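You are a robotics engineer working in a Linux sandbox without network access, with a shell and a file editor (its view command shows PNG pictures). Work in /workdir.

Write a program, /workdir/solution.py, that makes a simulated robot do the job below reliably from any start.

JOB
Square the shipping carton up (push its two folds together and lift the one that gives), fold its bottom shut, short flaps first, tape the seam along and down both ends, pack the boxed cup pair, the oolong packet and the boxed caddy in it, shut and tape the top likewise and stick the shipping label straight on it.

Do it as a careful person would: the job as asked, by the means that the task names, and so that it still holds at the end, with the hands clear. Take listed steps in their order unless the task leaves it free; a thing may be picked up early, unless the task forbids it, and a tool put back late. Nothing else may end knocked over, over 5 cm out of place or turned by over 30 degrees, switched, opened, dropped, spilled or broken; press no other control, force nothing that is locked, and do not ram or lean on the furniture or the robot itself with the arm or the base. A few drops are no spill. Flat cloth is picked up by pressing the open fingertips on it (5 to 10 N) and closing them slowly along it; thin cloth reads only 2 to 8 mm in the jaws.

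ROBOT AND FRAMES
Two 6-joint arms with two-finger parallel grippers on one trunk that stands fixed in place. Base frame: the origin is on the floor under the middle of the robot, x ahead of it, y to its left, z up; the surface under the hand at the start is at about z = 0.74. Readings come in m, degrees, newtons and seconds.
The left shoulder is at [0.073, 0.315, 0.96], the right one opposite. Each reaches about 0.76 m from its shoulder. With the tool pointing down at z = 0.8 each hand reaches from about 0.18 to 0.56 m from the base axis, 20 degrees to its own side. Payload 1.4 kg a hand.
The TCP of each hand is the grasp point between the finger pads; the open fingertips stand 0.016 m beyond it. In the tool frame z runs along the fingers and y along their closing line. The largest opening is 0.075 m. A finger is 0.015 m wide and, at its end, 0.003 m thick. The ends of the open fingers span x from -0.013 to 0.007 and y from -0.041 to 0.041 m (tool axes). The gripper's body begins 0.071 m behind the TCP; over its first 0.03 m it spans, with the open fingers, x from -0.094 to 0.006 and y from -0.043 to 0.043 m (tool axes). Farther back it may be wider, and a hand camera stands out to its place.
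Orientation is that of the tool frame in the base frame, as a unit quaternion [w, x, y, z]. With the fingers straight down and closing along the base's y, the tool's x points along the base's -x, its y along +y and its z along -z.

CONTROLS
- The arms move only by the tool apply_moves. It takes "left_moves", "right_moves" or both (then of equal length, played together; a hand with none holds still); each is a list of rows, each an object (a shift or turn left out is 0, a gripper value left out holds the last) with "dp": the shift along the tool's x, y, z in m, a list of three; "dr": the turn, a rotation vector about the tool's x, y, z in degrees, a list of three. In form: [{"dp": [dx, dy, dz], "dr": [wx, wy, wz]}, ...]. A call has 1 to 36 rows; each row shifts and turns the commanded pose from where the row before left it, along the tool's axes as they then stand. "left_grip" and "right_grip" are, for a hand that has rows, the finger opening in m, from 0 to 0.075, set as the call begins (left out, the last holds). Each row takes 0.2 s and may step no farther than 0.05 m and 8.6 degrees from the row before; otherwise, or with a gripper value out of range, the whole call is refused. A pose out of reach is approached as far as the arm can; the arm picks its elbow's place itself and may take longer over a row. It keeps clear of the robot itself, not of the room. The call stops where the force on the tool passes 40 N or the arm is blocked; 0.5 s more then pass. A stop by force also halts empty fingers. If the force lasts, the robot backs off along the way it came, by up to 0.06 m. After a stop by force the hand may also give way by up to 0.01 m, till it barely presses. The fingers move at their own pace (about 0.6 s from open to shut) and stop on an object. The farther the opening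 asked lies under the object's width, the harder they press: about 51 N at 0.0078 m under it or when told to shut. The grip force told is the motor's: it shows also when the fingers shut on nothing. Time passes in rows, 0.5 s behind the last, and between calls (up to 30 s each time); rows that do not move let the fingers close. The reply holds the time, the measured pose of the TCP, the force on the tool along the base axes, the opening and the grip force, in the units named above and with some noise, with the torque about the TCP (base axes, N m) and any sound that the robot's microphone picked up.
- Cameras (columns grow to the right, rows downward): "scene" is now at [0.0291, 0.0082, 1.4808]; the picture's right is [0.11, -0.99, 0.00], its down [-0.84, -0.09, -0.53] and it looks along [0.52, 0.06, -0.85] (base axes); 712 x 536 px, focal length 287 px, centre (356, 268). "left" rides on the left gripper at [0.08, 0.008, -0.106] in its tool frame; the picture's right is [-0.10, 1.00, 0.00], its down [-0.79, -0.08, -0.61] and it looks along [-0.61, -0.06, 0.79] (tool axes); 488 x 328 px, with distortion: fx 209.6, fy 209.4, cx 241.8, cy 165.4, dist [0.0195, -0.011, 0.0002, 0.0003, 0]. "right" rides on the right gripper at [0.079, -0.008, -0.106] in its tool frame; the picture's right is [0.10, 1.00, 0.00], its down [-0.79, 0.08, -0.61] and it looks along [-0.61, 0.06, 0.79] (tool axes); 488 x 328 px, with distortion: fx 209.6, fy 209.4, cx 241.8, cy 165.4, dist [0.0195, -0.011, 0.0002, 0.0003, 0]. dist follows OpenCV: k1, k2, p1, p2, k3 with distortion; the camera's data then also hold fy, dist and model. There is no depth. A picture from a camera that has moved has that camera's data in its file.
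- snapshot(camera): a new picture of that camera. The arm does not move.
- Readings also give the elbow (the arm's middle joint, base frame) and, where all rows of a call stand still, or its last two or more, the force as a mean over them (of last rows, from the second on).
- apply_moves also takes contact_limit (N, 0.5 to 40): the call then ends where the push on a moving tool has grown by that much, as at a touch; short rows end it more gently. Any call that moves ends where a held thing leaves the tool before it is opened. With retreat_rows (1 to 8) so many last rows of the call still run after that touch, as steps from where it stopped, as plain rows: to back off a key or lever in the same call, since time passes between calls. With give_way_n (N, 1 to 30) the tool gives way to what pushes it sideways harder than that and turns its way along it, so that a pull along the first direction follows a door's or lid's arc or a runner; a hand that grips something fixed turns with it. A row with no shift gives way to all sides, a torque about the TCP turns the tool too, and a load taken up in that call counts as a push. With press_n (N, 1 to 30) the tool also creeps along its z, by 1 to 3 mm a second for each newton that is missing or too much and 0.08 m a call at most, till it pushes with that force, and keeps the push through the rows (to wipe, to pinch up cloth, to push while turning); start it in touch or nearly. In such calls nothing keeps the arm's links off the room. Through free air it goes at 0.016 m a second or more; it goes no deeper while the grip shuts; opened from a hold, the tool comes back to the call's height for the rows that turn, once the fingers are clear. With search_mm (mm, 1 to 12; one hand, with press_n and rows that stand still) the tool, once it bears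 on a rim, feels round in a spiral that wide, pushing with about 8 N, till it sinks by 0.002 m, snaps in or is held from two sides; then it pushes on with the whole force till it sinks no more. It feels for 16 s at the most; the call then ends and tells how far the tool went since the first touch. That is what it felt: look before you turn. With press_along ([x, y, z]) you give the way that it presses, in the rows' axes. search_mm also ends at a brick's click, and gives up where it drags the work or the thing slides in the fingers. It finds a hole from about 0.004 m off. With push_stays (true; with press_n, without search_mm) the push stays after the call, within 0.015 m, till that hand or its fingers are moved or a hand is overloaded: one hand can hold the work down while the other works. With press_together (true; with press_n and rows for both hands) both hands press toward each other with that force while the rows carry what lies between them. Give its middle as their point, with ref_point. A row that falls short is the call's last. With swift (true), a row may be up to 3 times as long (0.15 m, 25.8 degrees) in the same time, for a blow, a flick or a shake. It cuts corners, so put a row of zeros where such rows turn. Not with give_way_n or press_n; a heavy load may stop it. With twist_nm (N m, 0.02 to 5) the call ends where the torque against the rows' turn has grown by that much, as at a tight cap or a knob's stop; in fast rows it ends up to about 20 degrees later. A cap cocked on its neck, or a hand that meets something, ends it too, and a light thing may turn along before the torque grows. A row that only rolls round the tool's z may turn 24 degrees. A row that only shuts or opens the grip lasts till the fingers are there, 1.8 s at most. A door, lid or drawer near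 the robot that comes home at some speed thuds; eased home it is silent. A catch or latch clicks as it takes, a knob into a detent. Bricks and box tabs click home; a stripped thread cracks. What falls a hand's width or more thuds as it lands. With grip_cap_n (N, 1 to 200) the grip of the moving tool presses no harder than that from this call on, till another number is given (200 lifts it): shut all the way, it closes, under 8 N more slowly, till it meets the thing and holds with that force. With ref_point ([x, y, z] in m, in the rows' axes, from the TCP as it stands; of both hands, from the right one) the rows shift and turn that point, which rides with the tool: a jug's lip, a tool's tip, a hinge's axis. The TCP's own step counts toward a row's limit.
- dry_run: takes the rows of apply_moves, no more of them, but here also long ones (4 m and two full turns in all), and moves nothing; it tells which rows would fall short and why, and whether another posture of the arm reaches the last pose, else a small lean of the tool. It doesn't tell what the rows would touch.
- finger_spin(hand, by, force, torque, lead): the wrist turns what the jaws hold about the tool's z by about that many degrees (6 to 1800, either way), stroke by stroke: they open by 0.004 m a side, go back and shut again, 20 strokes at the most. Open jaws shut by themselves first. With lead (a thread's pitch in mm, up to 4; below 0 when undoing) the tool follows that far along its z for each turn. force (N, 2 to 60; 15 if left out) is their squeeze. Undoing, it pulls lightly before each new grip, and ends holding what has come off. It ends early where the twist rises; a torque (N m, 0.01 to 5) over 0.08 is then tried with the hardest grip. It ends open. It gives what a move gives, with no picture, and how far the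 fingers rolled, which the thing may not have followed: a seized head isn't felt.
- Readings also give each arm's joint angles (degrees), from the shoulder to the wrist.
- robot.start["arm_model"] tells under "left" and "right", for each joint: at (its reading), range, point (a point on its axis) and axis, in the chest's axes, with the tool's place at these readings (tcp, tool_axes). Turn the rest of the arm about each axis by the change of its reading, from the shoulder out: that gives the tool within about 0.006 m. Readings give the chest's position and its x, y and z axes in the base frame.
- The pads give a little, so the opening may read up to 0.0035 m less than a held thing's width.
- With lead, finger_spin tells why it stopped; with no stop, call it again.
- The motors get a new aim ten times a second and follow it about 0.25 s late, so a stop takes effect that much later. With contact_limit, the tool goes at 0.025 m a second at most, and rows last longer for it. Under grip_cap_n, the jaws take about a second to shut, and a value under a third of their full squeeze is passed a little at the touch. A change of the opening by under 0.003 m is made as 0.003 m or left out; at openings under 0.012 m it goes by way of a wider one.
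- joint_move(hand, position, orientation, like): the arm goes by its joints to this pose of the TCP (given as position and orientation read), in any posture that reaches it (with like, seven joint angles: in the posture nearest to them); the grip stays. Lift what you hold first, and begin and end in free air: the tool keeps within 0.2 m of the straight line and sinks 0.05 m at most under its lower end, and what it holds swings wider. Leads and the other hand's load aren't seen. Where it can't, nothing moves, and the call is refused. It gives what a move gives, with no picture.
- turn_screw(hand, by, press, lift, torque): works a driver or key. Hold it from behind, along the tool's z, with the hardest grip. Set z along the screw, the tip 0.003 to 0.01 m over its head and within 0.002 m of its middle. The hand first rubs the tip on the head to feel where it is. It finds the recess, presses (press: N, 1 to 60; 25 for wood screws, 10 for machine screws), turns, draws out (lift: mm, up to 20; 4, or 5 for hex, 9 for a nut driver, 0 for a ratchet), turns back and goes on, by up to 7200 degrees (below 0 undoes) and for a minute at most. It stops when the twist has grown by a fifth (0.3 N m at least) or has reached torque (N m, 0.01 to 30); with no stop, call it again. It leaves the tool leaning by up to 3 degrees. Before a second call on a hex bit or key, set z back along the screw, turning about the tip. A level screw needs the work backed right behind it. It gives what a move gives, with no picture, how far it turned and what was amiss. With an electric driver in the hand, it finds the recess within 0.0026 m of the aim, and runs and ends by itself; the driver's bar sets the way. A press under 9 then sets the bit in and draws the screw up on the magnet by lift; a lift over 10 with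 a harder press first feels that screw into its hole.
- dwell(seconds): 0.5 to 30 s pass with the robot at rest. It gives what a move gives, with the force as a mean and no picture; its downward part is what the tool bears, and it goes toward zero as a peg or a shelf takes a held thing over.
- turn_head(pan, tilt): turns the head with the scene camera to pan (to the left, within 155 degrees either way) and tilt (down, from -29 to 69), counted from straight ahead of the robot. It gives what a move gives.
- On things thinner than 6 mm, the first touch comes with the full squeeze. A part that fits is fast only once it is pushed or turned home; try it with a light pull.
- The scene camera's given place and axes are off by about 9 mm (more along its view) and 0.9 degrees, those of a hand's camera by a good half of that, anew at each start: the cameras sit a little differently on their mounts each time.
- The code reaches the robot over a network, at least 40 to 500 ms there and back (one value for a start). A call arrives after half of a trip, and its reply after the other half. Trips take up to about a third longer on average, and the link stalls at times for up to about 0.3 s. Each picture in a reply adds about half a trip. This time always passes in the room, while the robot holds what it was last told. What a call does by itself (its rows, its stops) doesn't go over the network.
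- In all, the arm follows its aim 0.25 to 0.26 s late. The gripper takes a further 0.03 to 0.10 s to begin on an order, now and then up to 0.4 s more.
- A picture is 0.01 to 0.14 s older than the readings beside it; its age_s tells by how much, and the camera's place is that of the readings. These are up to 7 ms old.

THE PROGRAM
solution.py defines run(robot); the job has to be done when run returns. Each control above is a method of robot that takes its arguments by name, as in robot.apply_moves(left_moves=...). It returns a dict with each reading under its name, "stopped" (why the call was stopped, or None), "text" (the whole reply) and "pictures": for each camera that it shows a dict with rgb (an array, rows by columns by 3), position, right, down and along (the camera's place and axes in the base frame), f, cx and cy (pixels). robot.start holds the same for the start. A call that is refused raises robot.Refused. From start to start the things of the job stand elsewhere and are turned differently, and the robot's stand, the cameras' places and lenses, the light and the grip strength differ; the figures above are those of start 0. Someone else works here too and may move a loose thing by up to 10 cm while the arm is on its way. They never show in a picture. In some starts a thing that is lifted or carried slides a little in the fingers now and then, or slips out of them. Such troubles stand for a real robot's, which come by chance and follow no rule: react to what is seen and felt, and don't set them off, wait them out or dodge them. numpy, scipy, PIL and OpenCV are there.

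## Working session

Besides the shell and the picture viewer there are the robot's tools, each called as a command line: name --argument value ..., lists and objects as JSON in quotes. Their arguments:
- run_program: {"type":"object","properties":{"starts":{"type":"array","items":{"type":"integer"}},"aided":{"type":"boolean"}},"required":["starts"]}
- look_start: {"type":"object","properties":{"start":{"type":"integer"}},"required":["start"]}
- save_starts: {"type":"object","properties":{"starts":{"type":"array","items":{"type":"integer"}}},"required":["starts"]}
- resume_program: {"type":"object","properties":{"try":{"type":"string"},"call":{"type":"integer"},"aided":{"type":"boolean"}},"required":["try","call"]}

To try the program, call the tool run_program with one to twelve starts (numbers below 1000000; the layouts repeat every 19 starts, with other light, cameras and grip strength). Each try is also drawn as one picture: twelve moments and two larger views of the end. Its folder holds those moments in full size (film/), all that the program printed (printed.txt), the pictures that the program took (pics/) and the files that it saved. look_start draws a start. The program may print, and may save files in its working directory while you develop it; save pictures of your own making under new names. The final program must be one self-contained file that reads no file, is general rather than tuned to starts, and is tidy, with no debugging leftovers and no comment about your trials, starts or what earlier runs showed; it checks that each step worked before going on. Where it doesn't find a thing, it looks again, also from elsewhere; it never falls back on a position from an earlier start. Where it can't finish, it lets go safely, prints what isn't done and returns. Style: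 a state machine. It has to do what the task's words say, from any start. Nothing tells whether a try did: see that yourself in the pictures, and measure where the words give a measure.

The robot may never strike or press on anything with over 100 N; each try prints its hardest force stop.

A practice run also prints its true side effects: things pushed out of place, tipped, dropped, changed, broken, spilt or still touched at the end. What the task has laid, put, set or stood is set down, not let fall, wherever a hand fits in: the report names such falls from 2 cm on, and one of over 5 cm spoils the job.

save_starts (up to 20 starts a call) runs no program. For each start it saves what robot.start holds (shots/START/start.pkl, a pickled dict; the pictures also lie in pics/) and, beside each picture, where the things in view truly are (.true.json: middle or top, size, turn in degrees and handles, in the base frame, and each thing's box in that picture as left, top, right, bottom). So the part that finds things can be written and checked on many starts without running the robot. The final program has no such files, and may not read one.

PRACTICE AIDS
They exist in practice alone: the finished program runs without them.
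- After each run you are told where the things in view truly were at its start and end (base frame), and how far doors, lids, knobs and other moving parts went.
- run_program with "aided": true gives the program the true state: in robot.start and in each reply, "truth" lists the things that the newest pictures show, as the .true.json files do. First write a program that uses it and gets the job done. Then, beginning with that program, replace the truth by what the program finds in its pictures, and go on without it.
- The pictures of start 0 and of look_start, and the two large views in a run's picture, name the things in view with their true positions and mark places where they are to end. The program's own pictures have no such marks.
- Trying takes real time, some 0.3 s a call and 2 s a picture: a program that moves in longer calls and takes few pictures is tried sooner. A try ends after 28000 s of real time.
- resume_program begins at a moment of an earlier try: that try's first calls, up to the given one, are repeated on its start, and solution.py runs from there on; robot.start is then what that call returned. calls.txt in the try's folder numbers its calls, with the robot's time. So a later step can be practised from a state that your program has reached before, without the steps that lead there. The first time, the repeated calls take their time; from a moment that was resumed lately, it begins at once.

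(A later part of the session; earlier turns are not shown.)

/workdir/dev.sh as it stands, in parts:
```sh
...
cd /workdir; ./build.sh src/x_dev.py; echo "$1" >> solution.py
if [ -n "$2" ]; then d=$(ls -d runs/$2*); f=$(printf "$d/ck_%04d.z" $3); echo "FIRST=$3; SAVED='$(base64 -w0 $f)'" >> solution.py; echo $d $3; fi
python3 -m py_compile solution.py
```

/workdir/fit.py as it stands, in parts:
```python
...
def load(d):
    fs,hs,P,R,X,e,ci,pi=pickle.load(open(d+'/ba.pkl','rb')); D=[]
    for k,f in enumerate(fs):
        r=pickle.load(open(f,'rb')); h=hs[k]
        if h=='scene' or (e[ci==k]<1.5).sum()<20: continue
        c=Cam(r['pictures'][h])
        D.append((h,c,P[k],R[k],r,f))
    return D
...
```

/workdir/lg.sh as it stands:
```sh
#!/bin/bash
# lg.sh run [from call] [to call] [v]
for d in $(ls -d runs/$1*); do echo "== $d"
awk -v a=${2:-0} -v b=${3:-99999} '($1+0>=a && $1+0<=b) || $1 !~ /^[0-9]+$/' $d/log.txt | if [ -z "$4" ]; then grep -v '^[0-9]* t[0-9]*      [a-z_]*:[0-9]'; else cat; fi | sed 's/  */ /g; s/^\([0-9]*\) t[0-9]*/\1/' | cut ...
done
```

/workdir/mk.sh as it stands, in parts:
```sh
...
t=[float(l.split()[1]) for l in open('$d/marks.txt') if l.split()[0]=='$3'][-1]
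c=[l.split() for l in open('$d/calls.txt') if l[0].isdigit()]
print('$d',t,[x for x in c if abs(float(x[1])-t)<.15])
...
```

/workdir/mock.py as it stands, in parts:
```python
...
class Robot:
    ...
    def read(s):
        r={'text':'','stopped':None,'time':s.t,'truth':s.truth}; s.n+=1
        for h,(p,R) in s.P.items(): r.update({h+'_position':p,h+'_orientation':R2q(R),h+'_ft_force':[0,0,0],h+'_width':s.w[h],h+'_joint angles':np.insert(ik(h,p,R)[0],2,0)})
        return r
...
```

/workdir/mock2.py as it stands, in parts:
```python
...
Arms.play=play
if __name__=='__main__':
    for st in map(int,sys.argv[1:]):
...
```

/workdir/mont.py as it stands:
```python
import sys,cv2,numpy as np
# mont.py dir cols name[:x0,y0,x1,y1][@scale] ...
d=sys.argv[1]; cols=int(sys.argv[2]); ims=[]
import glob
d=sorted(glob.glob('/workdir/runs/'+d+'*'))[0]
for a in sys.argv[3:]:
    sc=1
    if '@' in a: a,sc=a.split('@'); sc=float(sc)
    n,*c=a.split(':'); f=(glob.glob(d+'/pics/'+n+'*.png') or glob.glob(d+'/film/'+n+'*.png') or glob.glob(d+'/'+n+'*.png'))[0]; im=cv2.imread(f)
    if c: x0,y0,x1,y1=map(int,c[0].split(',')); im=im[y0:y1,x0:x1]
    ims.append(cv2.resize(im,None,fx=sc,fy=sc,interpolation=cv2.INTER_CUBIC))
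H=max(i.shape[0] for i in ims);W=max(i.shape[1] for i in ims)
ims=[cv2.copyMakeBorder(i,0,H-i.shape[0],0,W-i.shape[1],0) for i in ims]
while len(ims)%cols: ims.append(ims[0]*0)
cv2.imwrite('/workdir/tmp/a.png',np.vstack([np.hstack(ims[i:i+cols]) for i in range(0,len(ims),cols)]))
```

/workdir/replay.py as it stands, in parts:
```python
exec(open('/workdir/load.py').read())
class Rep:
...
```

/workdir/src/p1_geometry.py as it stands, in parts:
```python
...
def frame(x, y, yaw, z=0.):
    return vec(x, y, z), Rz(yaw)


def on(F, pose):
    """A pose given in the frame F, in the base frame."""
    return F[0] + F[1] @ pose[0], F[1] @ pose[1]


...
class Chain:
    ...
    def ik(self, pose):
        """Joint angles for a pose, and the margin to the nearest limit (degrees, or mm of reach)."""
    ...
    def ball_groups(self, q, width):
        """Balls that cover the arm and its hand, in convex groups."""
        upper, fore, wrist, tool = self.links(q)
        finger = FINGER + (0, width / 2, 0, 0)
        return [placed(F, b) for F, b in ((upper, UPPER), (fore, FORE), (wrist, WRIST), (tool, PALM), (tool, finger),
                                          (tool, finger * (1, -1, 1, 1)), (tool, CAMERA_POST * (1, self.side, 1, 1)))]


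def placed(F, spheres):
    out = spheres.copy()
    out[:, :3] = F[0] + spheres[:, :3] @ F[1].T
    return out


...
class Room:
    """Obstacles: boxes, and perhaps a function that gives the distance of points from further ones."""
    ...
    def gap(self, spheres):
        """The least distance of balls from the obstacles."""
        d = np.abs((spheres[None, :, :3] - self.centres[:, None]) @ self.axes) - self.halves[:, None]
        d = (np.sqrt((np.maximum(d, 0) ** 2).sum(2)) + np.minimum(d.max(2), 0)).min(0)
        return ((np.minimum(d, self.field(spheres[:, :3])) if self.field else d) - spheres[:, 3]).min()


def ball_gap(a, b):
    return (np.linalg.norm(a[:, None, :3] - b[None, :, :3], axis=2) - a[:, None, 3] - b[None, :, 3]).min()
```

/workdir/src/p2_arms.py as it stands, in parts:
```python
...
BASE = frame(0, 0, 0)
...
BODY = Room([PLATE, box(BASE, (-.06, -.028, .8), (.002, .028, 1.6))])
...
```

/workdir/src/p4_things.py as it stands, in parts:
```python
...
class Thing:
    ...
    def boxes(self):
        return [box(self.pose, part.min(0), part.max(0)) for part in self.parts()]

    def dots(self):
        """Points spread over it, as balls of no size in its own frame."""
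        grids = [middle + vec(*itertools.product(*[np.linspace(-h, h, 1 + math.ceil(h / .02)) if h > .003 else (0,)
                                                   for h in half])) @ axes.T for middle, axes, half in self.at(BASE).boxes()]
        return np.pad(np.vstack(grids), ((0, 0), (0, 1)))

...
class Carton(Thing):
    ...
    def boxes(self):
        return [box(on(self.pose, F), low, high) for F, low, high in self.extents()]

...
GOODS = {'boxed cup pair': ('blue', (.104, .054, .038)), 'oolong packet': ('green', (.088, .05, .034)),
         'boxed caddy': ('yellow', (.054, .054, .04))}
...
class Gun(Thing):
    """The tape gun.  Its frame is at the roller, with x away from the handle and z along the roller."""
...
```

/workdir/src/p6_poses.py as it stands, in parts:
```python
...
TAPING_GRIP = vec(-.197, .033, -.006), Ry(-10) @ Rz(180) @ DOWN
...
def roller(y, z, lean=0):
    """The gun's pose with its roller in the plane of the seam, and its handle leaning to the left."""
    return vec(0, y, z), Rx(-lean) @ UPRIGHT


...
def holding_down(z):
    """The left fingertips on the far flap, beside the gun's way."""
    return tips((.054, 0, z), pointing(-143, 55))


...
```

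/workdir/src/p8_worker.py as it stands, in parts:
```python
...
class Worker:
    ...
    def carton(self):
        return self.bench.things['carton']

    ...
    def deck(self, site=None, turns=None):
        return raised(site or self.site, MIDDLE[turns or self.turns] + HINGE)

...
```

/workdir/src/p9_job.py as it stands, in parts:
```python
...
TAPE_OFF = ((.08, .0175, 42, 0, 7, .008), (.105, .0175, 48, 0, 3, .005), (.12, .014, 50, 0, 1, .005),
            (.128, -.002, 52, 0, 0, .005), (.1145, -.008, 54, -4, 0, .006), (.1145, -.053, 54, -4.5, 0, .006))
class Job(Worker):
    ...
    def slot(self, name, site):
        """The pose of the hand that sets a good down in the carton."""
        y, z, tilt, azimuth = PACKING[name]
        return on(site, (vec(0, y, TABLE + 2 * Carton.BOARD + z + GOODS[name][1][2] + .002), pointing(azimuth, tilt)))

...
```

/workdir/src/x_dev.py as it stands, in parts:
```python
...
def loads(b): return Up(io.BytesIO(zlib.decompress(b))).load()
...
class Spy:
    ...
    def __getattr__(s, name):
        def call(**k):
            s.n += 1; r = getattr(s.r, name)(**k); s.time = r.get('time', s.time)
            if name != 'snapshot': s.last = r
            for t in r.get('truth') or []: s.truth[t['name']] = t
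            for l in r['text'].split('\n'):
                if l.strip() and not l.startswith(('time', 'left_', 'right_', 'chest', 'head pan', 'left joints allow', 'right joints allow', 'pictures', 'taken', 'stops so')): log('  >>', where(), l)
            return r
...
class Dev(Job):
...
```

```bash
cd /workdir; ls runs | tr '\n' ' ' | cut -c1-1400; echo; for f in $(grep -l "snap" runs/*/log.txt 2>/dev/null| tail -6); do echo == $f; grep -n -A1 snap $f | cut -c1-200 | head -8; done; ./lg.sh 064 468 476 v; ./lg.sh 064 713 741 v | cut -c1-170
```

```text
002_start1 003_start17 004_start17 005_start17 006_start17 007_start17 007_start2 008_start17 009_start17 010_start2 011_start2 012_start2 013_start2 014_start2 015_start2 016_start2 017_start2 018_start2 019_start2 020_start2 021_start2 022_start2 023_start2 024_start2 025_start2 026_start2 027_start2 028_start2 029_start2 030_start2 031_start2 032_start2 033_start2 034_start2 035_start2 036_start2 037_start2 038_start2 039_start2 040_start2 041_start2 042_start2 043_start2 044_start2 045_start2 046_start2 047_start2 048_start2 049_start2 050_start2 051_start2 052_start2 053_start2 054_start2 055_start2 056_start2 057_start2 058_start2 059_start2 060_start13 060_start4 060_start7 060_start8 061_start13 061_start4 061_start7 061_start8 062_start4 063_start17 063_start2 064_start2 

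== runs/040_start2/log.txt
15:  >> heard: snap
16-t256.2 l [0.3028 0.3506 1.002 ] e [3 1 2] [ 0.3  0.2 -0.5] F [-2.1 -1.6 -1. ] w 0.035
== runs/043_start2/log.txt
11:  >> heard: snap
12-   CARTON e0 front c [0.393, -0.13, 0.859] yaw -108.0 tilt 90 |in [0.462, -0.152, 0.901] -108.0 | bbf=89 bw=87 fbf=90 ftf=0 lbf=90 ltf=1 lw=92 rbf=90
== runs/048_start2/log.txt
19:  >> heard: snap
20-     m37 read [  1. 103. -50.] true (array([ 17., 109., -52.]), 39.5, 95) [-0.9  2.2 -5.6] [0.416, -0.029, 0.901] -33.0
== runs/051_start2/log.txt
24:  >> heard: snap
25-     m37 read [-14. 110. -51.] true (array([  1., 115., -52.]), 38.4, 95) [ 0.2  3.7 -4.2] [0.405, -0.023, 0.901] -32.0
== runs/056_start2/log.txt
25:  >> heard: snap, rip
26-     b read [ -17. -114.  -22.] true (array([  -6., -117.,  -22.]), -0.6, 92) [ 0.8 -4.5 -7.2] [0.431, 0.048, 0.79] -31.0
--
41:  >> heard: rip, snap, rip
42-     l read [-19. 109. -56.] true (array([-10., 114., -56.]), 56.1, 91) [-0.1  5.5 -1. ] [0.431, 0.048, 0.79] -31.0
--
45:  >> heard: snap
46-     m37 read [-14. 111. -51.] true (array([ -5., 116., -52.]), 38.6, 93) [ 0.7  5.2 -5. ] [0.431, 0.048, 0.79] -31.0
== runs/064_start2/log.txt
83:360 t557   >> tape_seam:1996/tape_bottom heard: snap
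84-360 t557      tape_seam:1996/tape_bottom l[462 16 918] e[2 -1 0] [-1 0 0] F[1 -0 16] w0 r[292 109 1150] e[8 4 -4] [1 0 -0] F[0 -1 -6] w22
--
358:662 t1062   >> tape_seam:1983/tape_top heard: rip, snap, rip
359-662 t1062      tape_seam:1983/tape_top l[383 -49 849] e[-3 3 -3] [1 1 -0] F[-2 3 22] w36 r[551 -194 1005] e[1 -1 -9] [-0 1 -0] F[4 -4 -7] w22
--
379:678 t1097   >> tape_seam:1990/tape_top heard: rip, snap, rip
380-678 t1097      tape_seam:1990/tape_top l[470 -47 847] e[-3 -4 -0] [-1 -0 -1] F[-0 0 16] w0 r[259 82 917] e[7 4 -9] [-1 -0 -1] F[-3 3 -2] w22
== runs/064_start2
468 hold pack_good:2042/pack m0.00 n0 w54 [0 0 0] [0 0 0] boxed cup pair at [407 156 938] 80 | err [-0 0 2] yaw 1 tilt 1
470 see pack_good:2043/pack m0.97 n189 moved [-0 0 0] carton at [397 115 790] -11 [89 90 90 90 90 -0 3 1 2] | err [1 -2 0] yaw 0.6 true [90 90 90 90 90 1 -0 1 0] tilt 90
471 pack_good:2044/pack l[403 160 814] e[-1 4 -8] [1 0 1] F[1 -0 0] w54
472 pack_good:2045/pack 
473 >> pack_good:2047/pack the left forearm leant on something, up to 5 N
473 pack_good:2047/pack l[416 150 796] e[12 -6 7] [-2 -3 0] F[0 1 2] w54
474 >> pack_good:2050/pack the left forearm leant on something, up to 5 N
474 pack_good:2050/pack 
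475 >> pack_good:2051/pack the left forearm leant on something, up to 6 N
475 pack_good:2051/pack l[404 157 960] e[-0 1 -6] [1 1 0] F[-0 0 -2] w66
476 prepare:1647/pack l[199 399 980] e[-3 -3 1] [1 -0 1] F[2 1 2] w66
476 CHECK pack 3 prepare:1647/pack
== runs/064_start2
713 label:2069 r[518 -334 829] e[-7 -3 -1] [-1 1 -1] F[1 -0 0] w24
714 label:2070 
715 label:2071 r[562 -334 821] e[-2 -3 -1] [0 0 -1] F[-2 -1 2] w24
716 label:2072 
717 label:2073 
718 label:2075 r[552 -330 833] e[-2 2 -4] [-0 0 0] F[2 1 -2] w0
719 label:2075 r[530 -328 861] e[0 3 -1] [-0 0 0] F[2 0 -2] w0
720 label:2075 r[471 -328 895] e[1 3 3] [-0 -0 0] F[3 0 -2] w0
721 approach:1528/label r[397 -101 927] e[0 1 -2] [-1 0 -1] F[-2 2 -0] w0
723 see approach:1530/label m0.87 n387 moved [-0 -1 0] carton at [432 -64 790] 5 [90 90 90 90 90 90 90 90 89] | err [4 0 0] yaw 0.5 true [90 ? 90 90 ? 90 90 90 90] tilt 9
724 approach:1532/label 
725 approach:1533/label 
726 label:2080 r[398 -118 859] e[0 -0 3] [1 -0 -1] F[0 1 0] w0
727 label:2081 l[393 -26 881] e[-0 2 -8] [1 1 0] F[-3 2 -0] w30
728 label:2082 
729 label:2083 l[392 -27 856] e[-1 1 0] [1 0 -0] F[-0 0 5] w30
730 label:2084 l[392 -26 855] e[-1 2 1] [1 0 -0] F[-0 1 12] w30
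731 label:2085 l[392 -26 855] e[-1 2 1] [1 0 -0] F[0 1 13] w30 r[396 -119 861] e[-2 -1 0] [1 1 -1] F[-1 1 -1] w14
732 label:2086 l[392 -26 854] e[-1 2 1] [1 0 -0] F[-0 0 13] w30 r[399 -138 863] e[-1 0 4] [1 0 -1] F[-2 2 1] w14
733 label:2087 l[392 -26 854] e[-1 2 1] [1 0 -0] F[-0 1 13] w30 r[403 -179 890] e[-0 -1 4] [1 -0 -1] F[-3 2 0] w14
734 label:2089 l[396 -46 862] e[2 2 -4] [1 -0 0] F[-3 3 -0] w30
735 label:2090 l[394 -44 854] e[-0 4 1] [2 0 1] F[1 0 14] w30
736 label:2089 l[400 -71 864] e[3 2 -2] [1 -0 0] F[-4 3 -1] w30
737 label:2090 l[397 -68 855] e[-0 5 1] [1 0 1] F[-1 2 12] w30
738 label:2089 l[402 -97 865] e[3 1 -1] [0 -0 1] F[-3 4 -1] w30
739 label:2090 l[399 -92 854] e[0 5 0] [2 0 1] F[-1 2 11] w30
740 label:2091 l[396 -56 905] e[1 1 -9] [1 0 0] F[3 -4 0] w30
741 tidy:2095 l[202 401 980] e[-0 -0 1] [1 -0 0] F[2 0 1] w30 r[186 -397 989] e[-6 6 6] [-1 -0 -1] F[1 0 0] w14
741 CHECK tidy 3 tidy:2095
```

```bash
cd /workdir; python3 mont.py 064 2 782_scene:330,230,560,400@2.7 785_right@1.3 803_right@1.3 11_:330,230,560,400@2.7
```

```text
(no output)
```

View /workdir/tmp/a.png

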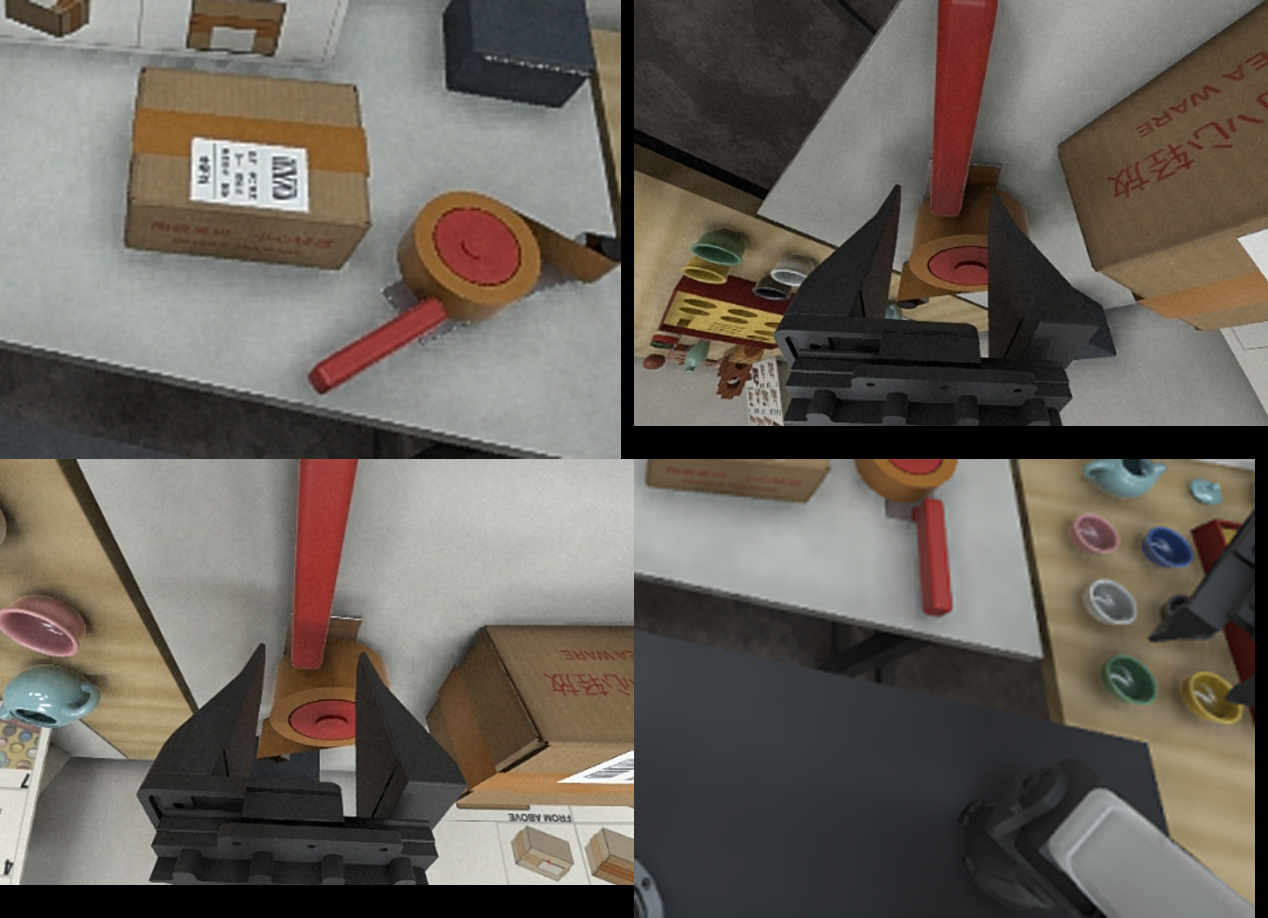

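```bash
cd /workdir; cat > ck.py <<'E'
exec(open('/workdir/load.py').read())
__name__='__main__'
exec(compile(open('/workdir/src/x_dev.py').read(),'x_dev','exec'))
def rundir(r): return sorted(glob.glob('/workdir/runs/'+r+'*'))[0]
def ck(r,n):
    J=Dev.__new__(Dev); J.__dict__,g=loads(open(rundir(r)+'/ck_%04d.z'%n,'rb').read()); return J
def fitfile(r,n,tag='carton'):
    d=rundir(r); (thing,views,spread,others,reach),T,g=loads(open(glob.glob(d+'/fit_%04d_%s.z'%(n,tag))[0],'rb').read())
    for v in views:
        v.rgb=picture(d,v.call,v.name); v.hidden=np.unpackbits(v.hidden)[:v.rgb.shape[0]*v.rgb.shape[1]].reshape(v.rgb.shape[:2])>0
    return thing,views,spread,others,reach,T,g
def picture(d,call,name):
    L=[l.split() for l in open(d+'/calls.txt')]; P=sorted(glob.glob(d+'/pics/*.png'),key=lambda f:int(os.path.basename(f).split('_')[0]))
    S=[int(l[0]) for l in L if l[3]=='snapshot']; f=P[len(P)-len(S)+S.index(call)]; assert name in f,(f,name)
    return cv2.imread(f)[:,:,::-1].copy()
E
cat > t.py <<'E'
exec(open('ck.py').read())
J=ck('064',452); a=J.arms['left']; R=Room(J.carton.boxes())
for n in GOODS:
    q=a.ik(J.slot(n,J.site))[0]; S=np.vstack(a.ball_groups(q,.06)); print(n,q.round(),[round(1000*R.gap(s[None])) for s in S[4:11]],[round(1000*BODY.gap(s[None])) for s in S[4:11]])
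    print(S[7:11])
J=ck('064',307); deck=J.deck(); a=J.arms['left']; S=np.vstack(a.ball_groups(a.ik(on(deck,holding_down(0)))[0],0))
for p in TAPE_OFF:
    g=placed(on(deck,roller(*p[:3])),Gun(BASE).dots()); print(p[:3],[round(1000*ball_gap(s[None],g)) for s in S[:11]])
E
python3 t.py
```

```text
boxed cup pair [ 35.  46.  92.  51. 106. -64.] [215, 167, 121, 66, 46, 15, -9] [252, 249, 232, 220, 208, 184, 229]
[[0.395 0.057 1.005 0.04 ]
 [0.392 0.059 0.975 0.034]
 [0.387 0.063 0.932 0.036]
 [0.433 0.031 0.928 0.034]]
oolong packet [ 35.  42.  90.  57. 106. -64.] [236, 191, 148, 98, 76, 38, 20] [244, 266, 251, 240, 225, 197, 240]
[[0.395 0.057 1.039 0.04 ]
 [0.392 0.059 1.009 0.034]
 [0.387 0.063 0.966 0.036]
 [0.433 0.031 0.962 0.034]]
boxed caddy [ 26.  38. 104.  36.  77. 106.] [237, 184, 132, 83, 67, 39, 7] [274, 264, 242, 226, 218, 200, 251]
[[0.396 0.134 1.015 0.04 ]
 [0.397 0.133 0.985 0.034]
 [0.4   0.132 0.941 0.036]
 [0.45  0.108 0.949 0.034]]
(0.08, 0.0175, 42) [165, 114, 71, 51, 51, 58, 84, 80, 88, 93, 114]
(0.105, 0.0175, 48) [115, 64, 27, 27, 54, 78, 83, 83, 89, 94, 126]
(0.12, 0.014, 50) [92, 41, 11, 22, 66, 93, 86, 86, 93, 98, 136]
(0.128, -0.002, 52) [65, 19, 11, 34, 88, 111, 99, 95, 100, 104, 146]
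(0.1145, -0.008, 54) [63, 22, 19, 45, 96, 117, 103, 95, 99, 102, 143]
(0.1145, -0.053, 54) [47, 32, 48, 84, 134, 147, 137, 121, 116, 110, 154]
```

```bash
cd /workdir; cat > t.py <<'E'
exec(open('ck.py').read())
J=ck('064',307); deck=J.deck(); a=J.arms['left']; b=J.arms['right']; ql=a.ik(on(deck,holding_down(0)))[0]; S=np.vstack(a.ball_groups(ql,0)); print(ql,S[:11])
for p in TAPE_OFF:
    q=b.ik(on(on(deck,roller(*p[:3])),TAPING_GRIP))[0]; g=np.vstack(b.ball_groups(q,.02)); print(p[:3],q.round(),[round(1000*ball_gap(s[None],g)) for s in S[:11]],[ (int(np.argmin(np.linalg.norm(g[:,:3]-s[:3],axis=1)-g[:,3]))) for s in S[:11]])
print(g[:11]); print(on(on(deck,roller(.12,.014,50)),frame(-.294,.033,0))[0])
E
python3 t.py; python3 mont.py 064 2 07_@1.3 03_@1.3
```

```text
[ 22.202  34.097  86.188  35.314  38.862 -58.396] [[0.119 0.272 1.031 0.046]
 [0.149 0.259 1.081 0.046]
 [0.179 0.246 1.132 0.046]
 [0.206 0.235 1.177 0.046]
 [0.258 0.213 1.215 0.042]
 [0.314 0.191 1.18  0.034]
 [0.371 0.168 1.146 0.032]
 [0.432 0.143 1.109 0.04 ]
 [0.444 0.139 1.082 0.034]
 [0.461 0.132 1.043 0.036]
 [0.506 0.113 1.07  0.034]]
(0.08, 0.0175, 42) [ 72.  -4. 124. -20. 118. -37.] [153, 111, 83, 77, 89, 79, 79, 102, 117, 138, 175] [28, 28, 28, 28, 39, 33, 30, 29, 29, 29, 29]
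(0.105, 0.0175, 48) [ 79.   2. 122. -24. 126. -42.] [108, 71, 55, 66, 83, 84, 96, 128, 143, 162, 205] [28, 28, 28, 39, 39, 33, 30, 29, 29, 29, 29]
(0.12, 0.014, 50) [ 82.   5. 121. -26. 129. -44.] [87, 54, 48, 59, 87, 94, 110, 143, 158, 176, 221] [28, 28, 28, 39, 36, 30, 30, 29, 29, 29, 29]
(0.128, -0.002, 52) [ 84.   9. 122. -31. 132. -45.] [67, 44, 52, 63, 103, 112, 127, 157, 170, 184, 233] [28, 28, 39, 39, 39, 33, 30, 29, 29, 29, 29]
(0.1145, -0.008, 54) [ 83.   9. 125. -35. 131. -48.] [67, 48, 56, 71, 109, 117, 129, 155, 165, 178, 227] [28, 28, 39, 39, 39, 33, 30, 29, 29, 29, 29]
(0.1145, -0.053, 54) [ 84.  16. 130. -46. 131. -48.] [61, 62, 73, 99, 142, 151, 158, 173, 178, 182, 235] [28, 28, 39, 39, 39, 36, 30, 29, 29, 29, 29]
[[ 0.049 -0.256  1.046  0.046]
 [ 0.05  -0.24   1.104  0.046]
 [ 0.05  -0.224  1.162  0.046]
 [ 0.051 -0.21   1.214  0.046]
 [ 0.058 -0.144  1.224  0.042]
 [ 0.064 -0.104  1.166  0.034]
 [ 0.069 -0.064  1.109  0.032]
 [ 0.075 -0.022  1.048  0.04 ]
 [ 0.079  0.008  1.043  0.034]
 [ 0.084  0.051  1.036  0.036]
 [ 0.083  0.056  1.092  0.034]]
[0.172 0.173 1.133]
```

View /workdir/tmp/a.png

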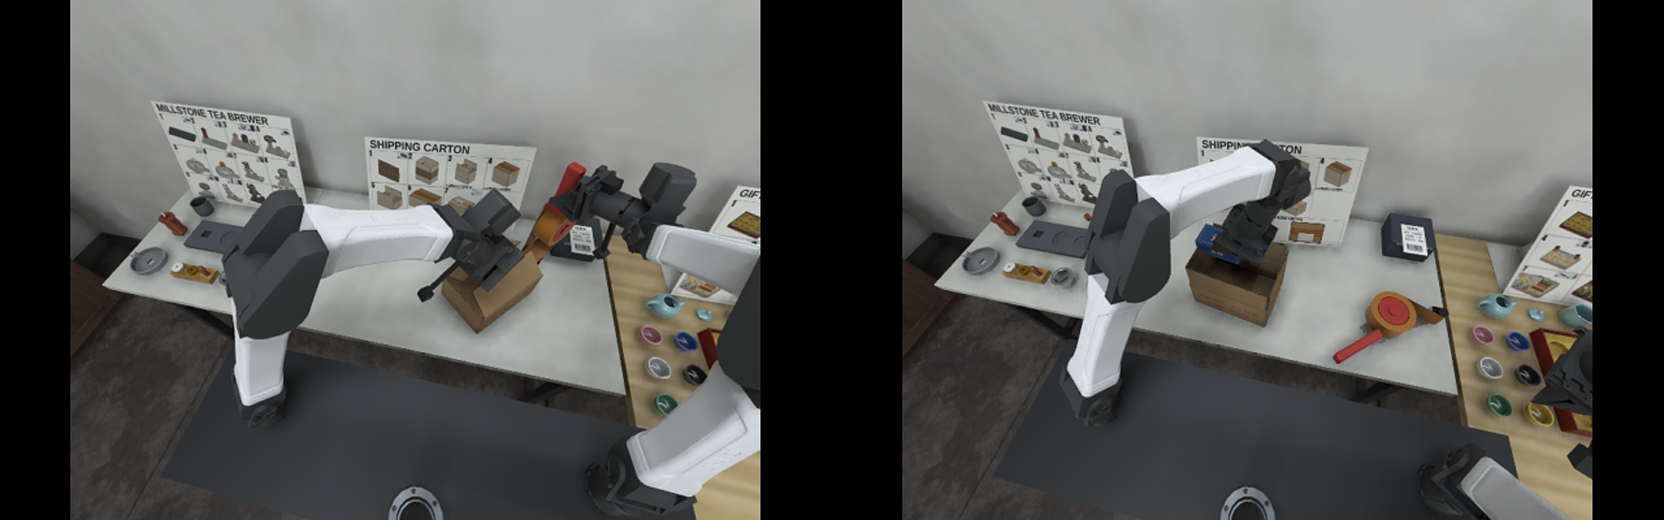

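```bash
cd /workdir; python3 mont.py 064 3 762_right 761_scene:250,150,650,420@1.2 508_left 532_left 578_left 586_scene:230,200,450,350@2.2
```

```text
(no output)
```

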